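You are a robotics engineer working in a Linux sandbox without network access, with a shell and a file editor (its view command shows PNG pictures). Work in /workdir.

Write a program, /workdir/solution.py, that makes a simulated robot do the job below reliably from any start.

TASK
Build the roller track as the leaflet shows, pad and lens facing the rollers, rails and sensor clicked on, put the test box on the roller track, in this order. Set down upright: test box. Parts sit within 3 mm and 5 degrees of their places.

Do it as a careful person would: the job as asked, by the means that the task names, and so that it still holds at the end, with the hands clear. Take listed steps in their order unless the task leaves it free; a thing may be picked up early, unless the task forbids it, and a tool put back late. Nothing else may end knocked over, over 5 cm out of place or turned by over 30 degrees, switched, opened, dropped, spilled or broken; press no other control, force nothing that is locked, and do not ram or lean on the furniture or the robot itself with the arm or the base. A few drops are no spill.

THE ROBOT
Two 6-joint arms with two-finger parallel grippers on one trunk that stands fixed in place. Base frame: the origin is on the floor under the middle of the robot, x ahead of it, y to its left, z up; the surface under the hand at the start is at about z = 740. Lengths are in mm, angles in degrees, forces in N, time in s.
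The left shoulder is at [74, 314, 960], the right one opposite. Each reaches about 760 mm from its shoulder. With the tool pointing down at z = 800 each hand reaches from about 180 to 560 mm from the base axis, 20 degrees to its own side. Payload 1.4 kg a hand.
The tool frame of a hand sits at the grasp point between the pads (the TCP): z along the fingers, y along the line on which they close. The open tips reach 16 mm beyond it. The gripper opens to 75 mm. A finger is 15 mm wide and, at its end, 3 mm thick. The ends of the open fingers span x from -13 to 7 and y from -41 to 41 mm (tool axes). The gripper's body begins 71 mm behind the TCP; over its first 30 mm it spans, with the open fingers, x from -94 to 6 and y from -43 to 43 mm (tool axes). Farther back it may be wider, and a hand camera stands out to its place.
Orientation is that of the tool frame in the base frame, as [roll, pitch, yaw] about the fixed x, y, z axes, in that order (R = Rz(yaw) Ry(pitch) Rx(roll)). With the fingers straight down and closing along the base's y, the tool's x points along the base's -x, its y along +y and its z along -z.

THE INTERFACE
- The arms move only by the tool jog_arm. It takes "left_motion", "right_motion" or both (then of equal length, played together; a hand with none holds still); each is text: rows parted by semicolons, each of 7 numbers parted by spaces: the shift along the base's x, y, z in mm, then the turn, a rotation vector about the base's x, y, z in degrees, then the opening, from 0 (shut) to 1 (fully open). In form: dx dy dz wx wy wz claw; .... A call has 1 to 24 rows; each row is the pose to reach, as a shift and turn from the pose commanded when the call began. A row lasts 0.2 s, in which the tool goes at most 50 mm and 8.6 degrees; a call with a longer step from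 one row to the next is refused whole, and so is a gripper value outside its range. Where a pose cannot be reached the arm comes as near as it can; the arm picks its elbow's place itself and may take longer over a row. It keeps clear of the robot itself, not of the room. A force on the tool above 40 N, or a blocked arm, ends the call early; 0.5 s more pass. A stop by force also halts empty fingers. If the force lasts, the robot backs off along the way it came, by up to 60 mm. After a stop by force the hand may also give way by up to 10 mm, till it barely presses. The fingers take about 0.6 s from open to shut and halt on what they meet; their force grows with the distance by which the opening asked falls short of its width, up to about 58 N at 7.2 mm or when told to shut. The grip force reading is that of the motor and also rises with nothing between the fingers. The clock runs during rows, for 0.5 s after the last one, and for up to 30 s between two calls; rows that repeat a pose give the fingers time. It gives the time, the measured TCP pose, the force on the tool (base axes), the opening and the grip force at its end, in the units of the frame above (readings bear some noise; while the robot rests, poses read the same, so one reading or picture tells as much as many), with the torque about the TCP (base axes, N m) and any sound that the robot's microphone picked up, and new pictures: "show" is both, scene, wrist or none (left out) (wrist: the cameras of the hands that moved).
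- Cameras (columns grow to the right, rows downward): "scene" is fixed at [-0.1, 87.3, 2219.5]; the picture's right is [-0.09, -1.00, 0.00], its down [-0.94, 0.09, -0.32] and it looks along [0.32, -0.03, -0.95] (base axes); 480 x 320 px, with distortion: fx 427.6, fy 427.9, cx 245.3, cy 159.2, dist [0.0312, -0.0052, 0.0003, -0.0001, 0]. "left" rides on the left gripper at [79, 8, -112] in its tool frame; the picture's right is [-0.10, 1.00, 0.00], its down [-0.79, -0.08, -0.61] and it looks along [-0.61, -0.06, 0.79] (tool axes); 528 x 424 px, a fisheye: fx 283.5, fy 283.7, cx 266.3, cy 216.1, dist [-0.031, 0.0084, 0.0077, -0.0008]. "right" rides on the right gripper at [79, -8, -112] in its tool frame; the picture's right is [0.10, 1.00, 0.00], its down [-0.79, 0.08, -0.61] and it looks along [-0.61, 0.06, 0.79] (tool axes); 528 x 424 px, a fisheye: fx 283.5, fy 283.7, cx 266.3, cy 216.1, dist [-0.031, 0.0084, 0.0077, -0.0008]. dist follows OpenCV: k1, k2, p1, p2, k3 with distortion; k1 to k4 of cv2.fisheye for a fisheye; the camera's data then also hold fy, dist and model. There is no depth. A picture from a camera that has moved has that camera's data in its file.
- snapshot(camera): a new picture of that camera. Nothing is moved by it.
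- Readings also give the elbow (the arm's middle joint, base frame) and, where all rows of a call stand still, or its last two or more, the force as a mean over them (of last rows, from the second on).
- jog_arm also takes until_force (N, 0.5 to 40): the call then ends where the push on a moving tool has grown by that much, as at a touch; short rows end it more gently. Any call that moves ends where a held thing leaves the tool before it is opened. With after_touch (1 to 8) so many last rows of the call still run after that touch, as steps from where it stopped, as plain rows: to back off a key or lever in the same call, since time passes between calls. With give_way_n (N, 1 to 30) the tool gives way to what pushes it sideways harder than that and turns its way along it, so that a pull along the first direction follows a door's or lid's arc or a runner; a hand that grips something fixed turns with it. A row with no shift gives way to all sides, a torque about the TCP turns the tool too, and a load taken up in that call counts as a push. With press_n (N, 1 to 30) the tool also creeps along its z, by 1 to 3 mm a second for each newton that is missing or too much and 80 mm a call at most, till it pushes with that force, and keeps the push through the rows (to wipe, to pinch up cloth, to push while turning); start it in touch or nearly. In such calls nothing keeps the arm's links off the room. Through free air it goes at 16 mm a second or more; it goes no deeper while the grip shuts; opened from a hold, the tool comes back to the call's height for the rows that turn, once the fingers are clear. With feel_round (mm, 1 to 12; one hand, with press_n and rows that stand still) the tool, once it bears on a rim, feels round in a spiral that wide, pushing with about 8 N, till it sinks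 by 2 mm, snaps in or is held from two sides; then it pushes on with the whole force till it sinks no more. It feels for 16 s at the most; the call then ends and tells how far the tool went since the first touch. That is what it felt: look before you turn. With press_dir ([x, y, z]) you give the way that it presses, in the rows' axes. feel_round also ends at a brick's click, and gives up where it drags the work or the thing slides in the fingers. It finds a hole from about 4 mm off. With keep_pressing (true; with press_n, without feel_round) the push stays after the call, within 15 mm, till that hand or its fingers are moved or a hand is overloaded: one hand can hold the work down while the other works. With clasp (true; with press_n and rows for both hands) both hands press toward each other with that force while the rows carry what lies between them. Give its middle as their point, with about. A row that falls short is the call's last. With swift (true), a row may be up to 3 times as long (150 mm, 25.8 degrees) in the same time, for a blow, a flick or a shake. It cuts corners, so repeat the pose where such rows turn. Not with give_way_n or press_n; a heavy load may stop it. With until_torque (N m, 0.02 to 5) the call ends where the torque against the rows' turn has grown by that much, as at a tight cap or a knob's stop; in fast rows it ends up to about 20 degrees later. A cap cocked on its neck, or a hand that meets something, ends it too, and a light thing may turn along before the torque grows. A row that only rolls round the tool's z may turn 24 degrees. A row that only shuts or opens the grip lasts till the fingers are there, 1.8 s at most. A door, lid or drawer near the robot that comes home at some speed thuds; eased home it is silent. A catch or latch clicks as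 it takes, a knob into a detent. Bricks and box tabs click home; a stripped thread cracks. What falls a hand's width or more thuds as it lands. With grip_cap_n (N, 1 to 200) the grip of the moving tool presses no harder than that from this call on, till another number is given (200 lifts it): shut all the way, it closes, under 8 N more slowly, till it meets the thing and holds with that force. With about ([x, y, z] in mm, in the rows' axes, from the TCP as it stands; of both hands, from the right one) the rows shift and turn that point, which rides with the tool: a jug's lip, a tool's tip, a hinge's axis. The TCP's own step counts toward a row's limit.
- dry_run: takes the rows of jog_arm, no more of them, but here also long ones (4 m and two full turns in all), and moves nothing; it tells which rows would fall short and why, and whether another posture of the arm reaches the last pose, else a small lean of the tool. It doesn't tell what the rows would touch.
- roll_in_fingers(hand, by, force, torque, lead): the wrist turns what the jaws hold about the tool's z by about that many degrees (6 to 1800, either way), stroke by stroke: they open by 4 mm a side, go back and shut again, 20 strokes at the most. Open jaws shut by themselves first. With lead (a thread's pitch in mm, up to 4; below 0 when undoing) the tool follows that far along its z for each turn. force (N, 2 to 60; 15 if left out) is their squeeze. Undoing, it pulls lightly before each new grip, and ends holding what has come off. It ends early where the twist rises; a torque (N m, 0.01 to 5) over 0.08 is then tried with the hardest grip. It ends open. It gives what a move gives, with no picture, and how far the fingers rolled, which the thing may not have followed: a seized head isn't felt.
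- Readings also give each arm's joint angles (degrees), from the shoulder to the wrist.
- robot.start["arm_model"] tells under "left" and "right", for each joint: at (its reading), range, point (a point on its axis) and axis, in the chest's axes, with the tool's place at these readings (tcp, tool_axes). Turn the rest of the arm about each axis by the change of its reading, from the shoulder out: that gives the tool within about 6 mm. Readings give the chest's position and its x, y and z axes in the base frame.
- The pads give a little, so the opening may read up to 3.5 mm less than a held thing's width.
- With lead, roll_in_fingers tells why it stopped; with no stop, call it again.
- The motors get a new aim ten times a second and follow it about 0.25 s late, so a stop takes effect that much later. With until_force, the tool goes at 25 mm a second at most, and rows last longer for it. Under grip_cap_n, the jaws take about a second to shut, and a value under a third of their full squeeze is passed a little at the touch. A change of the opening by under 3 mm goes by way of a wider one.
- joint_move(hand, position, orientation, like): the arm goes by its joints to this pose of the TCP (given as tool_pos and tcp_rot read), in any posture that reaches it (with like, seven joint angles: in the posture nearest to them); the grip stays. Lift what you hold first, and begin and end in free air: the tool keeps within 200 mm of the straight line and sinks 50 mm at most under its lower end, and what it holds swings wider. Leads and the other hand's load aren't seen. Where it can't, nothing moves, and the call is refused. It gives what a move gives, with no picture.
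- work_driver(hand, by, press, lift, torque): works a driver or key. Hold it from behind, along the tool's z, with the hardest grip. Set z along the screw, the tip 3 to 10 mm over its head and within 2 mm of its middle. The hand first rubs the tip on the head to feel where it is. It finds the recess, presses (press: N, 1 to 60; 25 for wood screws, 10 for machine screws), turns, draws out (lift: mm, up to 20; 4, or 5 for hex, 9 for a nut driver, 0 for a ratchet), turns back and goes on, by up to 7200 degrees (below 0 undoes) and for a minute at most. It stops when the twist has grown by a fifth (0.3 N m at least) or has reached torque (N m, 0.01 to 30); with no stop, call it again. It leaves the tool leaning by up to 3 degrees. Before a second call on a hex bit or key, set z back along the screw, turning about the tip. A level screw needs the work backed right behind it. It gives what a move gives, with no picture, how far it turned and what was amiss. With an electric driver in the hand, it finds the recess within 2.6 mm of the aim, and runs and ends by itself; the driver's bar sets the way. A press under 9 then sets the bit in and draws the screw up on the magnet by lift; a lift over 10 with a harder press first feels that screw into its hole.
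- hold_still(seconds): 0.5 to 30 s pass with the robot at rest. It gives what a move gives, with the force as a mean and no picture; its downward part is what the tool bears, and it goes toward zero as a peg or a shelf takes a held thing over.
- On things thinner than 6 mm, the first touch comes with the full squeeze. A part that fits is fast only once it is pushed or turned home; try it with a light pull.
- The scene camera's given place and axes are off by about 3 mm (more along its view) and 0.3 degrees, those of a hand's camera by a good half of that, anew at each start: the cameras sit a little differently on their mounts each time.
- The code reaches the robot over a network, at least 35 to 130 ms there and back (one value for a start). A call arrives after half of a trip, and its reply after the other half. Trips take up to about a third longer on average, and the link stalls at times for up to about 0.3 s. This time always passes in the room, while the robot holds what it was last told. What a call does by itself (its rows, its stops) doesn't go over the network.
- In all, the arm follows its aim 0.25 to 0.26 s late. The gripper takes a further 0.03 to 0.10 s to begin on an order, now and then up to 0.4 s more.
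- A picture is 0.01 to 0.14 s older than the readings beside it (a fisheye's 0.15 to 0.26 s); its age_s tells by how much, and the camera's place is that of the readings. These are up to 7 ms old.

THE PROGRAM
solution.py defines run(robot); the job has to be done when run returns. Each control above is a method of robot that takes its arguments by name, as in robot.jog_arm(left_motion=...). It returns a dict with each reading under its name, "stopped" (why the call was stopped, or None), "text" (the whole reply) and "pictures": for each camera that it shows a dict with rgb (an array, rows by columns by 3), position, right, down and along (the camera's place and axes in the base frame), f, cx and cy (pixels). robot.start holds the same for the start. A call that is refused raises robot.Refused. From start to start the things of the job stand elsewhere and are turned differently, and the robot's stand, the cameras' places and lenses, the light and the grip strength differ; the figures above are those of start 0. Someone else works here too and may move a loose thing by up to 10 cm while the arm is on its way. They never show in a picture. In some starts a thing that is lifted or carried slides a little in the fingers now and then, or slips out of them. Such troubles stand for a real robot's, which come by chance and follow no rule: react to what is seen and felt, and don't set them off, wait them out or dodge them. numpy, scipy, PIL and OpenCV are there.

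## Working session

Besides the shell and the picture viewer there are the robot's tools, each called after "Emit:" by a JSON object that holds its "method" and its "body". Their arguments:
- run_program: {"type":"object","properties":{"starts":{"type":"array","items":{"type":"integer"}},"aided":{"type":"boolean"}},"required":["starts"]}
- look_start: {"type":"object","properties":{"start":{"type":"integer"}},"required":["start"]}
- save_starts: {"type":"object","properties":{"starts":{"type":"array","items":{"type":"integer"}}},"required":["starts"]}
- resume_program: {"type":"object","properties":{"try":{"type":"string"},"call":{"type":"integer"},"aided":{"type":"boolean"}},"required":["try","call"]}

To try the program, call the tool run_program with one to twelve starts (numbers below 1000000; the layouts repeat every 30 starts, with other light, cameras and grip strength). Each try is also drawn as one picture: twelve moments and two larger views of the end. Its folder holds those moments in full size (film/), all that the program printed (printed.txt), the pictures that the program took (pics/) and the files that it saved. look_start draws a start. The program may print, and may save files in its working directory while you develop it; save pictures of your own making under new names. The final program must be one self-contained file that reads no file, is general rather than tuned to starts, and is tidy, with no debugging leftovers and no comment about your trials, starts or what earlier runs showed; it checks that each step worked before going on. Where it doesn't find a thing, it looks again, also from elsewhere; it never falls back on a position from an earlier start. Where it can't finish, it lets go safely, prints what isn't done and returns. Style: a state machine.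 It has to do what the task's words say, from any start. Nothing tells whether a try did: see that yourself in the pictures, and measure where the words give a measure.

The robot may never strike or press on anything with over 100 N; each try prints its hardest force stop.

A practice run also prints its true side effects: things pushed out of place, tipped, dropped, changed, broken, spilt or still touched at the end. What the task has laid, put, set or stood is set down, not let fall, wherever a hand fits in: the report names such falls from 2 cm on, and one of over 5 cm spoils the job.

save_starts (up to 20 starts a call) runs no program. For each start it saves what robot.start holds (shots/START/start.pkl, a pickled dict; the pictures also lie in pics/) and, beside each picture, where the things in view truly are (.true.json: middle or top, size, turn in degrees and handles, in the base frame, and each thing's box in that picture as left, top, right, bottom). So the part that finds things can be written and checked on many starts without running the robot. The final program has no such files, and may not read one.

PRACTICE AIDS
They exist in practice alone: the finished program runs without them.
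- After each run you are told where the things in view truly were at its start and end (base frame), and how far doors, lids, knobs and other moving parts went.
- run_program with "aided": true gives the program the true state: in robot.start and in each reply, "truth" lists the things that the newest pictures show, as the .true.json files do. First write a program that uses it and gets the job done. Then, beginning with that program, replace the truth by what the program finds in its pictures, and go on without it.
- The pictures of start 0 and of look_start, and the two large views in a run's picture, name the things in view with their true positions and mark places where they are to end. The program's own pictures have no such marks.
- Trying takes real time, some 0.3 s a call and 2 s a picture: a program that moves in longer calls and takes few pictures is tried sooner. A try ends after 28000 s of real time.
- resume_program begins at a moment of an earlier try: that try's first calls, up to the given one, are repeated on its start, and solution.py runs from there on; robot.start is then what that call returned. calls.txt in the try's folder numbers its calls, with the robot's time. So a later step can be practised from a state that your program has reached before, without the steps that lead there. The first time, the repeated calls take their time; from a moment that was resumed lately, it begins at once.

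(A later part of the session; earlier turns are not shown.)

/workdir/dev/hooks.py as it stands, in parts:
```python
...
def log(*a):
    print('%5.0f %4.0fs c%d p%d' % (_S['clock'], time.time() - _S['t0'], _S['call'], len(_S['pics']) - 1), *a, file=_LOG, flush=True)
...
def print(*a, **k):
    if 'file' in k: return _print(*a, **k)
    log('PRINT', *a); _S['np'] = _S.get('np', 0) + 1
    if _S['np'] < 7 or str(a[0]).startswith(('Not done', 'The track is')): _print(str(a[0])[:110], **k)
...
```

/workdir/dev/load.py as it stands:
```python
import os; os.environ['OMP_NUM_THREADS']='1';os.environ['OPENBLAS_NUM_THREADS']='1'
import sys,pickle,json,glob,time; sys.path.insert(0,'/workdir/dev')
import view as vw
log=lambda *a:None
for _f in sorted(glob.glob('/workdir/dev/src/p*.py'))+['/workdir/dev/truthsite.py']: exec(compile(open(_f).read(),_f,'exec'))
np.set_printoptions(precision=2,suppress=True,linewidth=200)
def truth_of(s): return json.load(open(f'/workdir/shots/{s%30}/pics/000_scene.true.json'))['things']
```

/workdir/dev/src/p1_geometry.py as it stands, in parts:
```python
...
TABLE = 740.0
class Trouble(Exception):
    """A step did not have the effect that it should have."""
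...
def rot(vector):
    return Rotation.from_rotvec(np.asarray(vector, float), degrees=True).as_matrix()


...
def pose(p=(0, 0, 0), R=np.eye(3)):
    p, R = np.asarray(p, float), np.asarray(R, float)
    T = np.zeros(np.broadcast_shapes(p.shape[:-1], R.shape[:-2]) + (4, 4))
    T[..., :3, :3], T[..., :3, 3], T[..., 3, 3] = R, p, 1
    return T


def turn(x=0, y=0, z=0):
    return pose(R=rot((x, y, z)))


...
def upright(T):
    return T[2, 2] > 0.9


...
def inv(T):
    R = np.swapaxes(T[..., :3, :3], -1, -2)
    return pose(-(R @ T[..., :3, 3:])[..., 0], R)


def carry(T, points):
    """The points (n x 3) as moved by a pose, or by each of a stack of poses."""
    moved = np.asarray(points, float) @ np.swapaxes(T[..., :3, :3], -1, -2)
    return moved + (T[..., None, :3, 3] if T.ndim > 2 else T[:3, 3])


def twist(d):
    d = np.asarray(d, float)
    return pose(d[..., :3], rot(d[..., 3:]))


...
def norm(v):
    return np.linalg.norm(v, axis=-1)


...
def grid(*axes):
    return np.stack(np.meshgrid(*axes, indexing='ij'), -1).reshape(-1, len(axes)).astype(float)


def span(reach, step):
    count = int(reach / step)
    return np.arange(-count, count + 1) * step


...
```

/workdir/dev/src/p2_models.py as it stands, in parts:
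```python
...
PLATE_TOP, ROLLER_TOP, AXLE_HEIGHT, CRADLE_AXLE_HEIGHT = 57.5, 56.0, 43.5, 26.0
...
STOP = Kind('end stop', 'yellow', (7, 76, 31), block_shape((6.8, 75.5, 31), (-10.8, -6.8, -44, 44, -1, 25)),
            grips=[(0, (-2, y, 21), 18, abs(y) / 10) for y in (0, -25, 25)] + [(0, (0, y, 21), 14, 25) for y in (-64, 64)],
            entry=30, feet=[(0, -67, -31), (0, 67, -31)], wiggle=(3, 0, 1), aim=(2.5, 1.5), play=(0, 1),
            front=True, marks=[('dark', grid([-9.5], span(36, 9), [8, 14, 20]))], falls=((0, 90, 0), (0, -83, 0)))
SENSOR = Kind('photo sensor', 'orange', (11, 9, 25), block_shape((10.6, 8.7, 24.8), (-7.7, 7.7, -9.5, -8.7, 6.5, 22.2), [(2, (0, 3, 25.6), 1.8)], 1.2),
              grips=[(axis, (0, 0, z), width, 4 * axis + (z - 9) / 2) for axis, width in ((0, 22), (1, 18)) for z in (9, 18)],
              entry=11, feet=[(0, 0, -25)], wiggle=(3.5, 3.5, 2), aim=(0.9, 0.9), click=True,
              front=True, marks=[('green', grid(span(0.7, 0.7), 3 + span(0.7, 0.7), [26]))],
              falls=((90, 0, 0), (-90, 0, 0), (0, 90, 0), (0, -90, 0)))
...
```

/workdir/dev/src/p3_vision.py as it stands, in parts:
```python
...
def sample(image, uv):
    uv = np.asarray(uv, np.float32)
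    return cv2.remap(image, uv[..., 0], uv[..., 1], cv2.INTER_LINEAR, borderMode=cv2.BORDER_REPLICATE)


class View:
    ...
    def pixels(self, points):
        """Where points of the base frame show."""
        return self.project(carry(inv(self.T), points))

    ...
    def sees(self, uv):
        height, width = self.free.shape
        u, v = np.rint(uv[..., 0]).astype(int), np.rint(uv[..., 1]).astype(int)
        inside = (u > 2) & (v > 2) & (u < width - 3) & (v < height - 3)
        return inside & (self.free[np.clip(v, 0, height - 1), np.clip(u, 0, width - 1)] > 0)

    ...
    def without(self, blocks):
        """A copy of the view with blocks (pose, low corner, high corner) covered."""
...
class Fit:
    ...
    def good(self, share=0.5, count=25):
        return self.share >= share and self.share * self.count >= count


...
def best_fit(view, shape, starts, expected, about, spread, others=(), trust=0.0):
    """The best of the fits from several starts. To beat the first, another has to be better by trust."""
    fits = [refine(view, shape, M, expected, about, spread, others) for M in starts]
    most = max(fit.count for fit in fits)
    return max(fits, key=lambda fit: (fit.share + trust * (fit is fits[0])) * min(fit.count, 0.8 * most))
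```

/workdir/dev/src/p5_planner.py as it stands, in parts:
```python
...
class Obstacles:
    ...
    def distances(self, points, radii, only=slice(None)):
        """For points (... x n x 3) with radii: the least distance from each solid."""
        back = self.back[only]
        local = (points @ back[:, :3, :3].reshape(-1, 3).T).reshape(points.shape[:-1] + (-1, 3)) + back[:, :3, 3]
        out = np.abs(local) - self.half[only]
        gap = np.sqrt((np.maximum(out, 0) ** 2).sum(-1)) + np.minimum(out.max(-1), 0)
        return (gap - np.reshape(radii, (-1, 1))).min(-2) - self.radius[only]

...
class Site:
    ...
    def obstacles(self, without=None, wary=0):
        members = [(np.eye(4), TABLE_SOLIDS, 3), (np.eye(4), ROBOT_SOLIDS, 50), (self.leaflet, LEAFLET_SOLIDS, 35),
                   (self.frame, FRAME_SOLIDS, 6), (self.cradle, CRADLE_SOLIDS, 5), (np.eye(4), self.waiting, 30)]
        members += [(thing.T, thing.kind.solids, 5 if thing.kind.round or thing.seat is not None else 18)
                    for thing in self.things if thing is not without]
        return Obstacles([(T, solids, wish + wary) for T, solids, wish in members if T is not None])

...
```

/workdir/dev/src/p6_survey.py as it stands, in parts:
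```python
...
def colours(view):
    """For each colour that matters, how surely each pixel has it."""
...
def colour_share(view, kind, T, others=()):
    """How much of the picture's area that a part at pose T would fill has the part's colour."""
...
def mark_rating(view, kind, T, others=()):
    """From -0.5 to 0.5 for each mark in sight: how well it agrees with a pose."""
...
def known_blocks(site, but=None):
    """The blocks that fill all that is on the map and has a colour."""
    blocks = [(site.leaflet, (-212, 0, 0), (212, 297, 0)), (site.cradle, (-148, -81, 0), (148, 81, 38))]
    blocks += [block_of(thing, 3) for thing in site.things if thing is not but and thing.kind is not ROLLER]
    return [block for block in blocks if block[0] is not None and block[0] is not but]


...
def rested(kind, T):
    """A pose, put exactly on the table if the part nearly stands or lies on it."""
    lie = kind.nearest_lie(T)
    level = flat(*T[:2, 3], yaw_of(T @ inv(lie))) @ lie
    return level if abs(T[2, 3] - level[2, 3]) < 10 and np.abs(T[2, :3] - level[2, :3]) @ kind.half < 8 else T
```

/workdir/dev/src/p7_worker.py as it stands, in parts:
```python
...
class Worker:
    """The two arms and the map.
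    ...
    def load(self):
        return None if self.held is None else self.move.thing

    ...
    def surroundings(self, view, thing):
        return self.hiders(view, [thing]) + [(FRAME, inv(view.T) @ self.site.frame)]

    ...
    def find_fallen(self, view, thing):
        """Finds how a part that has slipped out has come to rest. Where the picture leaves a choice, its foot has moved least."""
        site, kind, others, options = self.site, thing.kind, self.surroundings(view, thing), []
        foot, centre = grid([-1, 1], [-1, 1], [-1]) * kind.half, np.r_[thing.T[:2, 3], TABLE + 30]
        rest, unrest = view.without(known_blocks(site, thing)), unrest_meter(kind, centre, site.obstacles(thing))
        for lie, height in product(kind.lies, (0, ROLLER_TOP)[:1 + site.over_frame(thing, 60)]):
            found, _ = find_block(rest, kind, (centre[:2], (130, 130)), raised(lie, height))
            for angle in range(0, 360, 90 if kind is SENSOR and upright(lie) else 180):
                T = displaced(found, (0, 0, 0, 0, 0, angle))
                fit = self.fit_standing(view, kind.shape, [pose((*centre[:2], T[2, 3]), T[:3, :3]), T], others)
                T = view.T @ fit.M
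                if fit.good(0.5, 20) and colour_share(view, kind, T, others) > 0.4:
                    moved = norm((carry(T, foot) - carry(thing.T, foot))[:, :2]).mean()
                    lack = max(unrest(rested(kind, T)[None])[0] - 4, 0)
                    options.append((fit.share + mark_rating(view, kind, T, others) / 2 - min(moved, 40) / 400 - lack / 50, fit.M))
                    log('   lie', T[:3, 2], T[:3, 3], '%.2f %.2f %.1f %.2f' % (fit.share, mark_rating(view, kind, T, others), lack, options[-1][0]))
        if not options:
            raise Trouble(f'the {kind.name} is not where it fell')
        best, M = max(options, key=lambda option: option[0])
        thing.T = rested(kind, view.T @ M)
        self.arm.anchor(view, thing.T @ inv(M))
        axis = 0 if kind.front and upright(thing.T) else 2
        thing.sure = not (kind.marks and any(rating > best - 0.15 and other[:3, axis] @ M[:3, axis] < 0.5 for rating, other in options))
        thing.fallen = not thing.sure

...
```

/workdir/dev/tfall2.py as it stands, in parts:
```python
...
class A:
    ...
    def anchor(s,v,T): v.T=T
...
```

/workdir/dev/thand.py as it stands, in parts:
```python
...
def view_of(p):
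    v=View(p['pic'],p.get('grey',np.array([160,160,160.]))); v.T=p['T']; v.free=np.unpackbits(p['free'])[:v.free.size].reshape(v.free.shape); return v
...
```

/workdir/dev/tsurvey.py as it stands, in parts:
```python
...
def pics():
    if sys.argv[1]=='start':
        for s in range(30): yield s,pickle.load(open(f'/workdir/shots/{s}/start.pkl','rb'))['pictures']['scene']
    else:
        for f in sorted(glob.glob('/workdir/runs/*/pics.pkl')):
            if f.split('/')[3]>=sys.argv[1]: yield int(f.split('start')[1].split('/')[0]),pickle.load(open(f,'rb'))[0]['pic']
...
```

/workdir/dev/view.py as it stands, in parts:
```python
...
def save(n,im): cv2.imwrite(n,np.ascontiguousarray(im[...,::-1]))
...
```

```bash
cd /workdir/dev; cat > exp.py <<'EOF'
class Ground:
    """What a part can rest on and hide behind near a point, tabulated."""
    CELL = 5.0

    def __init__(self, kind, centre, obstacles):
        reach = 130 + kind.half.max()
        axes = [centre[0] + span(reach, self.CELL), centre[1] + span(reach, self.CELL), TABLE + np.arange(-10, 130, self.CELL)]
        near = obstacles.distances(centre[None], 0) < 1.3 * reach
        self.cells = grid(*axes)
        self.field = np.array([obstacles.distances(cells[:, None], 0, near).min(-1) for cells in np.split(self.cells, len(axes[0]))])
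        self.field = self.field.reshape([len(axis) for axis in axes])
        hull = grid(*(np.linspace(-h, h, int(h / 5) + 2) for h in kind.half))
        self.hull = hull[(np.abs(hull) == kind.half).sum(1) > 1]
        if kind is STOP:
            self.hull = np.vstack([self.hull, grid([-11], [-44, 0, 44], [-1, 25])])

    def unrest(self, T):
        """For a stack of poses: by how much the part lacks support or cuts into things."""
        points, sides = carry(T, self.hull), rot(np.arange(0, 360, 45)[:, None] * (0, 0, 1))[:, :, 0]
        gaps = ndimage.map_coordinates(self.field, ((points - self.cells[0]) / self.CELL).T, order=1, mode='nearest').T
        on_side = (points - T[:, None, :3, 3]) @ sides.T > 0
        return np.maximum(np.where(on_side, gaps[..., None], 99).min(1).max(1), -gaps.min(1))

    def depths(self, view):
        """For each pixel of a view, how far away something stands in it."""
        solid = self.cells[(self.field.ravel() < 0) & (self.cells[:, 2] > TABLE + 4)]
        solid = solid[view.sees(view.pixels(solid))]
        depths = np.full(view.free.shape, 9999, np.float32)
        np.minimum.at(depths, tuple(np.rint(view.pixels(solid)).astype(int).T[::-1]), norm(solid - view.T[:3, 3]))
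        return cv2.erode(depths, np.ones((5, 5)))


def resting_poses(view, kind, centre, ground):
    """Rough poses of a part that has come to rest anyhow near a point, the likeliest first.

    Random poses are bred toward those that cover the patch of the part's colour and in which it has support.
    """
    random, maps, depths = np.random.default_rng(0), colours(view), ground.depths(view)
    chosen = random.permutation(len(kind.skin))[:200]
    skin, normals = np.clip(kind.skin * (1 + 1.5 / kind.half), -kind.half, kind.half)[chosen], kind.normals[chosen]
    image = np.maximum(maps[kind.colour], 0.4 * maps['dark']).astype(np.float32)
    image = cv2.GaussianBlur((image - 0.4) * view.free, (0, 0), 1.2)
    stride = np.r_[9, 9, 9, np.minimum(600 / np.sqrt(kind.half @ kind.half - kind.half ** 2), 25)]

    def cover(T):
        points = carry(T, skin)
        rays, uv = view.T[:3, 3] - points, view.pixels(points)
        areas = np.maximum((rays @ T[:, :3, :3] * normals).sum(-1), 0) / norm(rays) ** 3
        return (sample(image, uv) * view.sees(uv) * (norm(rays) < sample(depths, uv) + 12) * areas).sum(-1)

    herd = []
    for lie, (low, high, slant) in product(kind.lies[:2] + kind.lies[3:4], ((0, 0, 0), (ROLLER_TOP, ROLLER_TOP, 0), (10, 35, 1.5), (35, 65, 1.5))):
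        places = (*centre[:2], TABLE) + random.uniform((-130, -130, low), (130, 130, high), (4000, 3))
        tilts = slant * stride[3:] * random.normal(size=(4000, 3))
        T = pose(places, rot(random.uniform(0, 360, (4000, 1)) * (0, 0, 1))) @ lie @ pose(R=rot(tilts))
        covers = cover(T)
        best = np.argsort(-covers)[:100]
        herd += list(T[best[np.argsort(0.005 * ground.unrest(T[best]) * covers.max() - covers[best])[:3]]])
    herd = np.array(herd)
    usual = max(cover(herd).max(), 1e-9)
    for size in np.geomspace(1.0, 0.06, 30):
        steps = size * stride * random.normal(size=(40, 6)) * (random.random((40, 6)) < 0.5)
        young = herd[:, None] @ twist(np.vstack([np.zeros(6), steps]))
        T = young.reshape(-1, 4, 4)
        scores = (cover(T) / usual - 0.005 / size ** 0.7 * np.maximum(ground.unrest(T) - 2, 0)).reshape(len(herd), -1)
        herd = young[np.arange(len(herd)), scores.argmax(1)]
    order = np.argsort(-scores.max(1))
    log(scores.max(1)[order])
    return herd[order]


def find_fallen(self, view, thing):
    site, kind, others, options = self.site, thing.kind, self.surroundings(view, thing), []
    foot, centre = grid([-1, 1], [-1, 1], [-1]) * kind.half, np.r_[thing.T[:2, 3], TABLE + 30]
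    ground, rough = Ground(kind, centre, site.obstacles(thing)), []
    for T in resting_poses(view.without(known_blocks(site, thing)), kind, centre, ground):
        if len(rough) < 5 and not any(norm(T[:3, 3] - other[:3, 3]) < 5 and np.abs((T * other)[:3, :3].sum(0)).min() > 0.98 for other in rough):
            rough.append(T)
    flips = [turn(x=a) @ turn(z=b) for a in (0, 180) for b in range(0, 360, 90 if kind is SENSOR else 180)]
    for T in rough:
        log('rough', T[:3, 3], T[:3, 2])
        for flip in flips:
            expected = inv(view.T) @ T @ flip
            fit = best_fit(view, kind.shape, [expected], expected, expected, np.r_[4, 4, 4, np.minimum(300 / np.sqrt(kind.half @ kind.half - kind.half ** 2), 10)], others)
            Q = view.T @ fit.M
            if fit.good(0.5, 20) and colour_share(view, kind, Q, others) > 0.4:
                moved = norm((carry(Q, foot) - carry(thing.T, foot))[:, :2]).mean()
                lack = max(ground.unrest(rested(kind, Q)[None])[0] - 4, 0)
                options.append((fit.share + mark_rating(view, kind, Q, others) / 2 - min(moved, 40) / 400 - lack / 50 - 0.2 * (Q[2, 2] < -0.8), fit.M))
                log('   lie', Q[:3, 2], Q[:3, 3], '%.2f %d %.2f %.1f %.2f' % (fit.share, fit.count, mark_rating(view, kind, Q, others), lack, options[-1][0]))
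    if not options:
        raise Trouble(f'the {kind.name} is not where it fell')
    best, M = max(options, key=lambda option: option[0])
    thing.T = rested(kind, view.T @ M)
    self.arm.anchor(view, thing.T @ inv(M))
    axis = 0 if kind.front and upright(thing.T) else 2
    thing.sure = not (kind.marks and any(rating > best - 0.15 and other[:3, axis] @ M[:3, axis] < 0.5 for rating, other in options))
    thing.fallen = not thing.sure
Worker.find_fallen = find_fallen
EOF
time timeout 200 env V=1 python3 tfall2.py 023_30005:63 023_30003:101 023_30029:55 | grep -v colour
```

```text
[1.73 1.65 1.65 1.49 1.46 1.45 1.35 1.33 1.32 1.31 1.3  1.28 1.26 1.24 1.23 1.17 1.16 1.15 1.11 1.06 1.   0.99 0.92 0.9 ]
rough [483.59 -25.95 794.79] [ 0.67 -0.14 -0.73]
   lie [ 0.61 -0.13 -0.78] [484.72 -23.18 791.74] 0.86 378 0.00 0.0 0.80
   lie [ 0.61 -0.13 -0.78] [484.72 -23.18 791.74] 0.86 378 0.00 0.0 0.76
   lie [-0.61  0.14  0.78] [485.24 -21.99 790.99] 0.79 424 0.00 0.0 0.72
   lie [-0.61  0.14  0.78] [485.24 -21.99 791.  ] 0.79 424 0.00 0.0 0.69
rough [479.72 -27.6  800.  ] [ 0.67 -0.05 -0.74]
   lie [ 0.64 -0.04 -0.77] [481.58 -25.13 796.67] 0.80 281 0.00 0.0 0.75
   lie [ 0.64 -0.04 -0.77] [481.57 -25.13 796.67] 0.80 281 0.00 0.0 0.70
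   lie [-0.61  0.03  0.79] [480.79 -25.55 796.98] 0.75 464 0.00 0.0 0.69
   lie [-0.61  0.03  0.79] [480.78 -25.55 797.  ] 0.75 464 0.00 0.0 0.65
rough [498.27 -22.73 770.68] [ 0.4  -0.14 -0.91]
   lie [ 0.58 -0.14 -0.81] [499.01 -20.46 771.99] 0.85 278 0.00 5.4 0.45
   lie [ 0.58 -0.14 -0.81] [499.01 -20.45 771.99] 0.85 278 0.00 5.4 0.44
   lie [-0.58  0.14  0.81] [499.45 -25.44 771.74] 0.76 311 0.00 5.1 0.56
   lie [-0.58  0.14  0.81] [499.48 -25.43 771.7 ] 0.76 311 0.00 5.1 0.56
rough [483.44 -63.45 796.33] [ 0.67 -0.16 -0.72]
   lie [ 0.61 -0.17 -0.77] [483.19 -64.81 796.51] 0.71 392 0.00 0.0 0.61
   lie [ 0.61 -0.14 -0.78] [485.12 -64.13 793.95] 0.72 387 0.00 0.0 0.62
   lie [-0.61  0.15  0.78] [484.8  -64.33 794.36] 0.66 430 0.00 0.0 0.56
   lie [-0.61  0.15  0.78] [484.11 -63.15 795.19] 0.66 437 0.00 0.0 0.56
rough [503.68 -30.29 770.22] [ 0.75 -0.1  -0.65]
   lie [ 0.62 -0.11 -0.77] [502.36 -30.4  769.45] 0.84 327 0.00 4.9 0.67
   lie [ 0.62 -0.11 -0.77] [502.34 -30.34 769.48] 0.84 327 0.00 4.9 0.64
   lie [-0.62  0.11  0.77] [501.38 -33.04 770.89] 0.80 386 0.00 6.3 0.57
   lie [-0.62  0.11  0.77] [501.39 -33.06 770.87] 0.80 386 0.00 6.2 0.57
[1.38 1.29 1.28 1.26 1.2  1.18 1.17 1.14 1.13 1.12 1.12 1.07 1.06 1.06 1.03 1.01 0.97 0.97 0.95 0.94 0.86 0.44 0.04 0.01]
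rough [600.58 -37.06 782.24] [ 0.67 -0.62 -0.41]
   lie [ 0.7  -0.65 -0.31] [602.85 -35.23 780.09] 0.72 486 0.00 0.9 0.60
   lie [ 0.7  -0.65 -0.31] [602.82 -35.28 780.09] 0.72 486 0.00 0.9 0.60
   lie [-0.7   0.64  0.31] [602.75 -34.66 780.61] 0.68 534 0.00 0.3 0.58
   lie [-0.7   0.64  0.31] [602.76 -34.64 780.61] 0.69 534 0.00 0.3 0.58
rough [599.25 -45.47 779.45] [ 0.73 -0.63 -0.26]
   lie [ 0.74 -0.61 -0.28] [598.52 -47.37 777.47] 0.72 474 0.00 0.0 0.62
   lie [ 0.74 -0.61 -0.28] [598.54 -47.28 777.5 ] 0.72 474 0.00 0.0 0.62
   lie [-0.74  0.6   0.3 ] [598.06 -45.8  778.98] 0.67 522 0.00 0.0 0.57
   lie [-0.74  0.6   0.3 ] [598.01 -45.84 779.01] 0.67 522 0.00 0.0 0.57
rough [587.95 -63.99 780.15] [ 0.7  -0.62 -0.37]
   lie [ 0.72 -0.63 -0.28] [589.89 -59.45 780.13] 0.79 479 0.00 0.0 0.69
   lie [ 0.72 -0.63 -0.28] [589.87 -59.45 780.15] 0.79 479 0.00 0.0 0.69
   lie [-0.72  0.63  0.28] [589.74 -59.22 780.46] 0.80 528 0.00 0.0 0.70
   lie [-0.72  0.63  0.28] [589.71 -59.23 780.48] 0.80 528 0.00 0.0 0.70
rough [604.68 -44.09 773.53] [ 0.77 -0.6  -0.23]
   lie [ 0.77 -0.57 -0.28] [601.04 -51.94 771.15] 0.77 419 0.00 3.4 0.60
   lie [ 0.77 -0.57 -0.28] [601.04 -51.94 771.15] 0.77 419 0.00 3.4 0.60
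   lie [-0.77  0.57  0.28] [601.   -51.91 771.22] 0.73 453 0.00 3.4 0.56
   lie [-0.77  0.57  0.28] [600.99 -51.9  771.23] 0.73 453 0.00 3.4 0.56
rough [598.71 -54.56 770.01] [-0.08 -0.12 -0.99]
   lie [ 0.   -0.18 -0.98] [597.04 -55.29 770.7 ] 0.60 421 0.00 1.5 0.27
   lie [ 0.   -0.18 -0.98] [597.03 -55.29 770.72] 0.60 421 0.00 1.5 0.27
   lie [-0.03  0.17  0.99] [597.11 -52.12 773.09] 0.56 474 0.00 0.5 0.45
   lie [-0.03  0.17  0.99] [597.2  -52.02 773.02] 0.56 473 0.00 0.5 0.45
[1.31 1.26 1.24 1.17 1.15 1.13 1.05 1.03 0.99 0.97 0.97 0.96 0.96 0.94 0.94 0.88 0.86 0.83 0.81 0.8  0.79 0.73 0.73 0.67]
rough [482.7   65.16 809.05] [ 0.4  -0.18 -0.9 ]
   lie [ 0.26 -0.13 -0.96] [483.21  61.   808.64] 0.59 437 0.00 0.0 0.29
   lie [ 0.26 -0.13 -0.96] [483.13  61.03 808.73] 0.59 437 0.00 0.0 0.29
   lie [-0.26  0.13  0.96] [483.1   62.8  809.47] 0.56 491 0.00 0.0 0.46
   lie [-0.26  0.13  0.96] [483.08  62.82 809.5 ] 0.56 491 0.00 0.0 0.46
rough [474.94  56.03 812.63] [ 0.42 -0.21 -0.88]
   lie [ 0.26 -0.13 -0.96] [478.28  57.71 811.97] 0.59 466 0.00 0.0 0.29
   lie [ 0.26 -0.13 -0.96] [478.24  57.75 812.03] 0.59 466 0.00 0.0 0.29
   lie [-0.26  0.13  0.96] [479.65  57.94 810.72] 0.58 502 0.00 0.0 0.48
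   lie [-0.26  0.13  0.96] [479.59  57.93 810.76] 0.58 503 0.00 0.0 0.48
rough [524.41  93.81 783.28] [ 0.7  -0.65 -0.3 ]
   lie [ 0.69 -0.65 -0.31] [522.7   90.43 783.1 ] 0.81 465 0.00 0.0 0.71
   lie [ 0.69 -0.65 -0.31] [522.7   90.43 783.1 ] 0.81 465 0.00 0.0 0.71
   lie [-0.68  0.66  0.31] [522.05  91.91 784.31] 0.81 521 0.00 0.0 0.71
   lie [-0.68  0.66  0.31] [522.04  91.91 784.31] 0.81 521 0.00 0.0 0.71
rough [490.94  59.46 800.8 ] [ 0.83 -0.28 -0.47]
   lie [ 0.87 -0.33 -0.37] [492.39  61.28 799.35] 0.68 444 0.00 0.0 0.58
   lie [ 0.87 -0.33 -0.37] [492.39  61.29 799.35] 0.68 444 0.00 0.0 0.58
   lie [-0.87  0.33  0.38] [493.66  62.13 798.47] 0.64 471 0.00 0.0 0.54
   lie [-0.87  0.33  0.38] [493.69  62.12 798.44] 0.64 471 0.00 0.0 0.54
rough [495.88  62.34 797.53] [ 0.83 -0.32 -0.47]
   lie [ 0.86 -0.35 -0.39] [499.31  64.07 793.67] 0.69 390 0.00 1.8 0.55
   lie [ 0.86 -0.35 -0.39] [499.43  64.36 793.71] 0.69 389 0.00 1.9 0.55
   lie [-0.86  0.35  0.38] [499.75  66.41 794.36] 0.66 426 0.00 1.4 0.53
   lie [-0.86  0.35  0.38] [499.78  66.41 794.33] 0.66 426 0.00 1.4 0.53
ok  023_30003 101 guide rail err [-3. -6.  4.] z 788 tilt 141/135 yaw 88/82 True 16.2s
ok  023_30005 63 guide rail err [ 2.  0. -3.] z 783 tilt 74/74 yaw 52/-128 True 14.9s
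BAD 023_30029 55 guide rail err [ 5. -5. -7.] z 790 tilt 108/108 yaw 52/-131 True 12.9s
3 ok 2 miss 0
real	0m52.452s
user	0m44.151s
sys	0m2.185s
```

```bash
cd /workdir/dev; python3 pp.py 023_30005:63:raw 023_30003:101:raw 023_30029:55:raw 023_30005:63:blue 023_30003:101:blue 023_30029:55:blue
```

```text
(no output)
```

View /tmp/a.png

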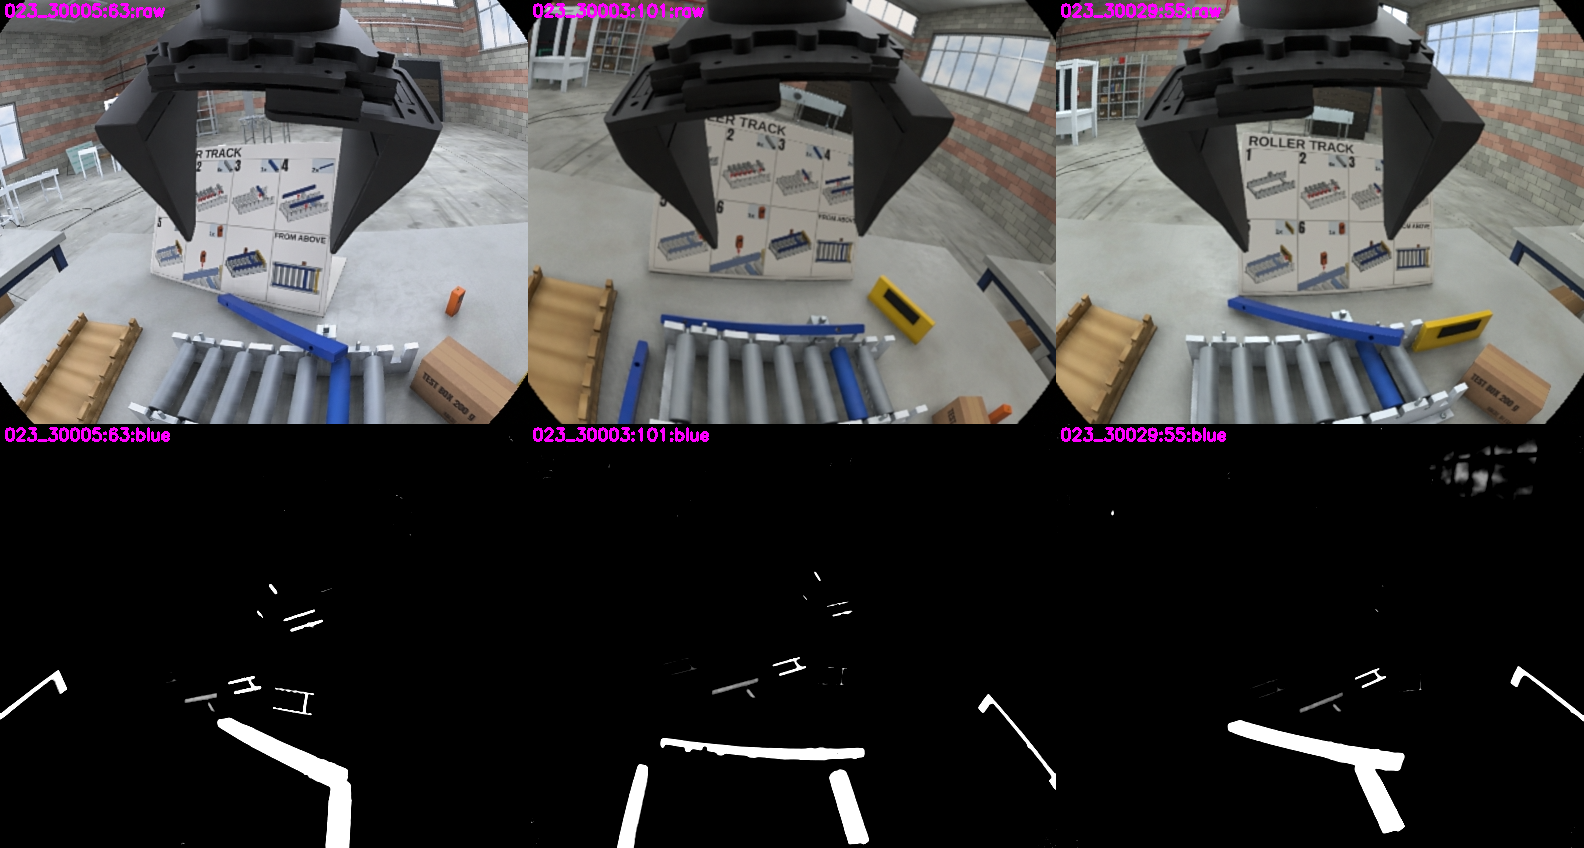

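```bash
cd /workdir/dev; cat > q.py <<'EOF'
from thand import *
for d in sorted(glob.glob('/workdir/runs/02[0-8]_start*')):
    if not os.path.exists(d+'/pics.pkl'): continue
    L=open(d+'/log.txt').read()
    if 'righting' not in L: continue
    P=pickle.load(open(d+'/pics.pkl','rb'))
    if not P[-1].get('truth'): continue
    for p in P[::-1]:
        r=[(o['centre'],o['tilt']) for o in p['truth'] if o['name']=='guide rail']
        if len(r)==2: break
    print(d[-16:],r,L.count('snap'))
EOF
python3 q.py
```

```text
s/020_start30070 [([305.0, -14.0, 753.0], 0), ([369.0, 80.0, 753.0], 0)] 0
s/020_start30199 [([301.0, -45.0, 753.0], 0), ([378.0, -16.0, 753.0], 0)] 0
s/022_start30044 [([256.0, -134.0, 753.0], 0), ([331.0, 52.0, 753.0], 0)] 0
s/022_start30139 [([301.0, -45.0, 753.0], 0), ([378.0, -16.0, 753.0], 0)] 0
s/022_start30153 [([362.0, 407.0, 753.0], 0), ([316.0, 148.0, 753.0], 0)] 0
s/022_start30240 [([301.0, -61.0, 753.0], 0), ([378.0, -21.0, 753.0], 0)] 0
runs/022_start89 [([179.0, 125.0, 753.0], 0), ([398.0, 97.0, 809.0], 0)] 0
s/023_start30000 [([572.0, 58.0, 811.0], 180), ([585.0, -15.0, 756.0], 0)] 0
s/023_start30003 [([506.0, 20.0, 779.0], 88), ([510.0, -441.0, 753.0], 0)] 0
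s/023_start30005 [([545.0, -69.0, 799.0], 69), ([586.0, -65.0, 783.0], 74)] 0
s/023_start30009 [([472.0, 9.0, 811.0], 0), ([338.0, 9.0, 811.0], 0)] 2
s/023_start30011 [([572.0, 9.0, 811.0], 0), ([481.0, -4.0, 809.0], 0)] 1
s/023_start30014 [([388.0, 9.0, 811.0], 0), ([522.0, 9.0, 811.0], 0)] 2
s/023_start30017 [([302.0, 94.0, 753.0], 0), ([595.0, -46.0, 795.0], 26)] 0
s/023_start30020 [([388.0, 59.0, 811.0], 0), ([522.0, 59.0, 811.0], 0)] 2
s/023_start30022 [([388.0, -141.0, 811.0], 180), ([522.0, -141.0, 811.0], 0)] 1
s/023_start30026 [([522.0, -41.0, 811.0], 0), ([388.0, -41.0, 811.0], 0)] 3
s/023_start30029 [([179.0, 125.0, 753.0], 0), ([512.0, 102.0, 790.0], 107)] 0
uns/028_start134 [([388.0, 9.0, 811.0], 0), ([522.0, 9.0, 811.0], 0)] 3
uns/028_start135 [([438.0, 9.0, 811.0], 0), ([572.0, 9.0, 811.0], 0)] 2
```

```bash
cd /workdir/dev; grep -nE "snap|PRINT|press|seated|STATE (approach|find_pins|click)" ../runs/023_start30022/log.txt | sed -n '15,60p' | cut -c1-150; echo; grep -nE "snap|PRINT|press|seated|STATE (approach|find_pins|click)" ../runs/023_start30000/log.txt | sed -n '15,200p' | cut -c1-120 | tail -42
```

```text
284:  326  842s c212 p49 STATE approach guide rail right seat [ 328.6 -189.7  753. ] [ 520.6 -144.7  811. ] tool [-0.   0.1 -1. ] [ 0.   0.1 -1. ] gra
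303:  354  910s c229 p52 PRINT align: dropped guide rail
356:  361  951s c235 p53 seated [ 3.3  0.2 -1.4 -0.1  0.  18.3]
357:  361  951s c235 p53 PRINT The guide rail is not in its place.
360:  361  953s c235 p53 STATE approach guide rail right seat [ 520.3 -141.5  809.6] [ 520.6 -144.7  811. ] tool [ 0.  -0.1 -1. ] [ 0.   0.1 -1. ] gra
385:  408 1058s c255 p57 STATE find_pins
396:  423 1093s c262 p59 STATE click_home
397:  427 1098s c263 p59 REPLY None ['heard: snap']
404:  431 1116s c268 p60 seated [ 0.1  1.7 -0.3 -0.1  0.9 -0.2]
406:  431 1117s c268 p60 STATE approach guide rail right seat [ 248.6 -144.7  753. ] [ 386.6 -144.7  811. ] tool [ 0.  0. -1.] [ 0.  0. -1.] grasp [30
430:  463 1195s c289 p64 PRINT align: dropped guide rail
478:  471 1254s c295 p65 STATE approach guide rail left via [ 324.6 -124.3  747. ] [380.   0. 950.] tool [ 0.  0. -1.] [ 0.5 -0.5 -0.7] grasp [50. 12.
493:  516 1336s c309 p68 STATE approach guide rail right via [378.2   1.4 944.8] [378.2   1.4 944.8] tool [-0.1  0.8 -0.6] [-0.1  0.8 -0.6] grasp [-60
553:  551 1439s c333 p72 seated [2.1 3.7 0.  0.  0.  0.2]
555:  551 1439s c333 p72 STATE approach guide rail right seat [ 299.9 -242.6  753. ] [ 386.6 -144.7  811. ] tool [ 0.  -0.1 -1. ] [-0.  -0.1 -1. ] gra
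579:  585 1512s c351 p76 STATE find_pins
585:  592 1533s c354 p77 STATE click_home
587:  604 1560s c360 p77 STATE press_home
590:  617 1586s c369 p79    press 4 [-0.4  1.  -2.   0.2  0.5  0. ]
591:  618 1587s c370 p79    press 8 [-0.9  1.9 -2.9  0.4  0.6 -0. ]
592:  619 1589s c371 p79    press 12 [-1.2  2.1 -3.4  0.4  0.5 -0. ]
593:  620 1590s c372 p79    press 16 [-0.7  1.2 -4.   0.5  0.6 -0.1]
594:  621 1592s c373 p79    press 20 [-1.2  2.  -4.6  0.5  0.6 -0. ]
595:  623 1594s c374 p79    press 24 [-1.2  1.9 -5.2  0.5  0.7 -0. ]
601:  627 1610s c379 p80 seated [ 0.3  0.3 -0.5 -0.1 -0.  -0. ]
603:  627 1610s c379 p80 STATE approach end stop right seat [ 303.5 -548.   771. ] [ 453.6 -305.7  799. ] tool [ 0.  0. -1.] [ 0.  0. -1.] grasp [-2. 
624:  659 1671s c398 p83 PRINT align: dropped end stop
666:  667 1719s c404 p84 PRINT There is no way to place the end stop.
668:  684 1734s c405 p84 PRINT Not done: end stop, photo sensor, test box

299:  323  858s c214 p52 STATE approach guide rail right seat [380.5 -25.2 753. ] [574.5  53.8 811. ] tool [-0.   0.5 -0
320:  361  944s c233 p55 PRINT align: dropped guide rail
486:  565 1433s c304 p72 STATE approach guide rail left seat [303.4 -65.8 753. ] [574.5  53.8 811. ] tool [-0.1 -0.5 -0.
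507:  605 1516s c328 p76 PRINT align: dropped guide rail
561:  614 1560s c334 p77 STATE approach guide rail right via [592.5 -40.6 804.2] [300.   0. 950.] tool [-0.   0.9 -0.5] 
564:  638 1589s c339 p78 PRINT approach: the guide rail is not where it should be
572:  649 1610s c345 p79 STATE approach guide rail right via [591.3 -40.5 801.6] [300.   0. 950.] tool [ 0.   0.5 -0.8] 
575:  654 1620s c348 p80 PRINT approach: the guide rail is not where it should be
583:  670 1644s c355 p81 STATE approach guide rail right via [590.2 -37.8 803.2] [300.   0. 950.] tool [ 0.   0.5 -0.8] 
586:  684 1666s c359 p82 PRINT approach: the guide rail is not where it should be
594:  699 1691s c365 p83 STATE approach guide rail right via [588.8 -35.9 805.3] [300.   0. 950.] tool [ 0.1  0.7 -0.7] 
597:  714 1719s c369 p84 PRINT approach: the guide rail is not where it should be
605:  725 1736s c375 p85 STATE approach guide rail right via [586.8 -35.8 808.4] [300.   0. 950.] tool [ 0.1  0.3 -0.9] 
611:  730 1751s c378 p86 STATE approach guide rail right via [584.  -34.8 814.1] [300.   0. 950.] tool [ 0.1  0.5 -0.9] 
626:  754 1801s c392 p89 STATE approach guide rail left via [297.1  -3.9 946. ] [297.1  -3.9 946. ] tool [-0.4 -0.6 -0.7
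687:  795 1914s c421 p94 seated [-8.4 -1.2  0.   0.   0.  -0.4]
690:  795 1914s c421 p94 STATE approach guide rail left seat [356.3  12.3 753. ] [574.5  53.8 811. ] tool [-0.  -0.5 -0.
714:  836 1985s c438 p98 STATE find_pins
720:  844 2000s c441 p99 STATE click_home
722:  857 2027s c447 p99 STATE press_home
725:  869 2049s c455 p101    press 4 [-2.8  1.6  1.   0.2  0.8 -0. ]
726:  871 2053s c456 p101    press 8 [-3.3  2.5 -0.9  0.5  0.9  0. ]
727:  873 2056s c457 p101    press 12 [-3.6  2.3 -2.1  0.5  1.2  0. ]
728:  874 2060s c458 p101    press 16 [-4.1  2.6 -3.2  0.5  1.  -0.2]
729:  876 2061s c459 p101    press 20 [-4.3  3.1 -4.7  0.7  1.4 -0.2]
730:  877 2064s c460 p101    press 24 [-5.6  3.8 -6.9  0.9  1.6 -0.2]
736:  884 2078s c466 p102 seated [-0.5 -0.6  0.6 -0.2  1.1 -0. ]
739:  891 2085s c467 p102 PRINT Not done: guide rail, end stop, photo sensor, test box
```

```bash
cd /workdir/dev; S=1.5 C='(0,130,528,424)' python3 pp.py 023_30022:57:raw 023_30022:76:raw 023_30022:60:raw 023_30022:80:raw 023_30022:65:raw 023_30022:66:raw
```

```text
(no output)
```

View /tmp/a.png

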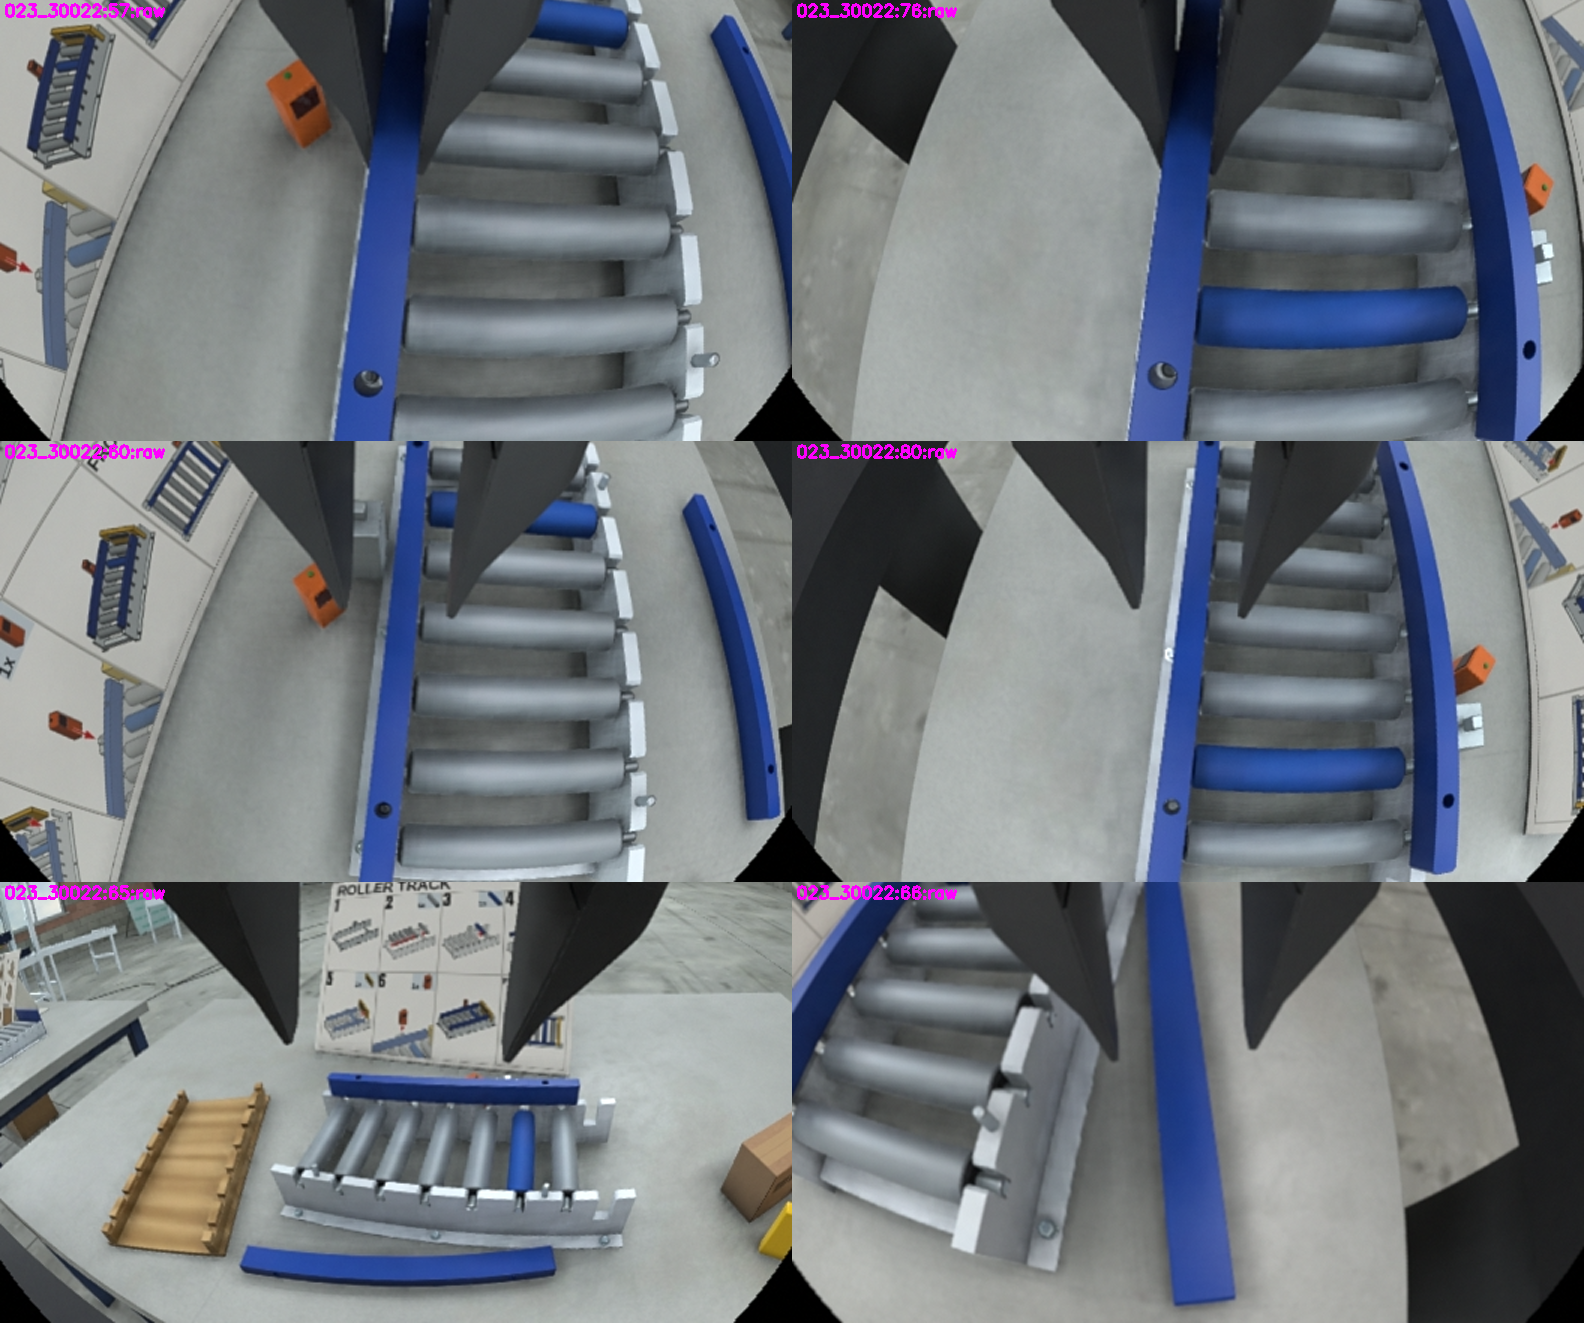

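```bash
cd /workdir/dev; cat > q.py <<'EOF'
from thand import *
ims=[]
for r,idx in (('023_start30022',(50,51,56,57,58,62,63,70,71,72,73,74,75,76,77)),('023_start30000',(53,54,73,74,92,93,94,95,96,97,98,99))):
    P=pickle.load(open(f'/workdir/runs/{r}/pics.pkl','rb'))
    for i in idx:
        p=P[i]; s=p['state']; v=view_of(p)
        T=s['things'][s['target']][1] if s['held'] is None else p['T']@inv(p['mount'])@s['held']
        for x in (-105,105):
            g=grid(span(9,.15),[0],[13]); X,Y=np.meshgrid(span(10,.125),span(10,.125))
            pts=carry(T,np.stack([X+x,Y,0*X+13],-1).reshape(-1,3)); uv=v.pixels(pts).reshape(X.shape+(2,))
            if v.sees(uv).mean()>.8 and norm(pts[0]-v.T[:3,3])<190:
                im=cv2.remap(v.rgb,uv[...,0].astype('f4'),uv[...,1].astype('f4'),cv2.INTER_CUBIC); cv2.putText(im,f'{r[-2:]}:{i}',(2,12),0,.45,(255,255,0),1); ims.append(im)
vw.save('/tmp/a.png',vw.grid(ims,8))
EOF
python3 q.py
```

```text
(no output)
```

View /tmp/a.png

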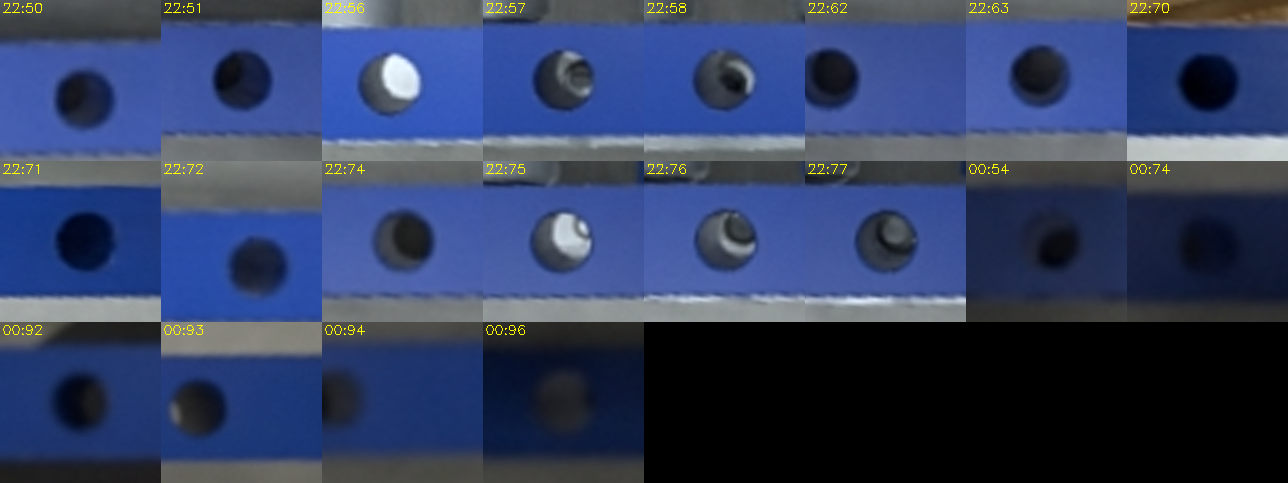

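```bash
cd /workdir/runs; grep -c "STATE press_home" 01[7-9]*/log.txt 02*/log.txt | grep -v ":0"; echo; grep " press 24" 01[7-9]*/log.txt 02*/log.txt | cut -c1-100; echo; for d in 025* 028* 019* 017*; do echo -n "$d $(grep -c 'heard.*snap' $d/log.txt)/$(grep -c 'heard.*pop' $d/log.txt)  "; done
```

```text
018_start32/log.txt:1
018_start51/log.txt:1
019_start62/log.txt:1
023_start30000/log.txt:1
023_start30022/log.txt:1
025_start122/log.txt:1
025_start123/log.txt:1
025_start130/log.txt:1
028_start136/log.txt:1
028_start152/log.txt:1

023_start30000/log.txt:  877 2064s c460 p101    press 24 [-5.6  3.8 -6.9  0.9  1.6 -0.2]
023_start30022/log.txt:  623 1594s c374 p79    press 24 [-1.2  1.9 -5.2  0.5  0.7 -0. ]
025_start123/log.txt:  566 1146s c344 p79    press 24 [-5.7 -0.7 -6.1 -0.6  1.8 -0.1]

025_start120 3/0  025_start121 3/0  025_start122 3/0  025_start123 2/0  025_start124 3/0  025_start125 3/0  025_start126 3/0  025_start127 3/0  025_start128 3/0  025_start129 3/0  025_start130 3/0  025_start131 3/0  028_start132 3/0  028_start133 3/0  028_start134 3/0  028_start135 2/0  028_start136 3/0  028_start137 3/0  028_start138 3/0  028_start139 3/0  028_start140 3/0  028_start141 3/0  028_start142 3/0  028_start152 3/0  019_start57 3/0  019_start58 3/0  019_start62 3/0  019_start63 3/0  019_start64 3/0  019_start68 3/0  019_start70 2/0  019_start76 3/0  019_start79 3/0  019_start82 3/0  019_start84 3/0  019_start89 1/0  017_start31 4/1  017_start32 0/0  017_start35 0/0  017_start36 3/0  017_start37 3/0  017_start39 3/0  017_start40 3/1  017_start41 4/1  017_start42 0/0  017_start43 3/0  017_start44 3/0  017_start47 3/0  
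```

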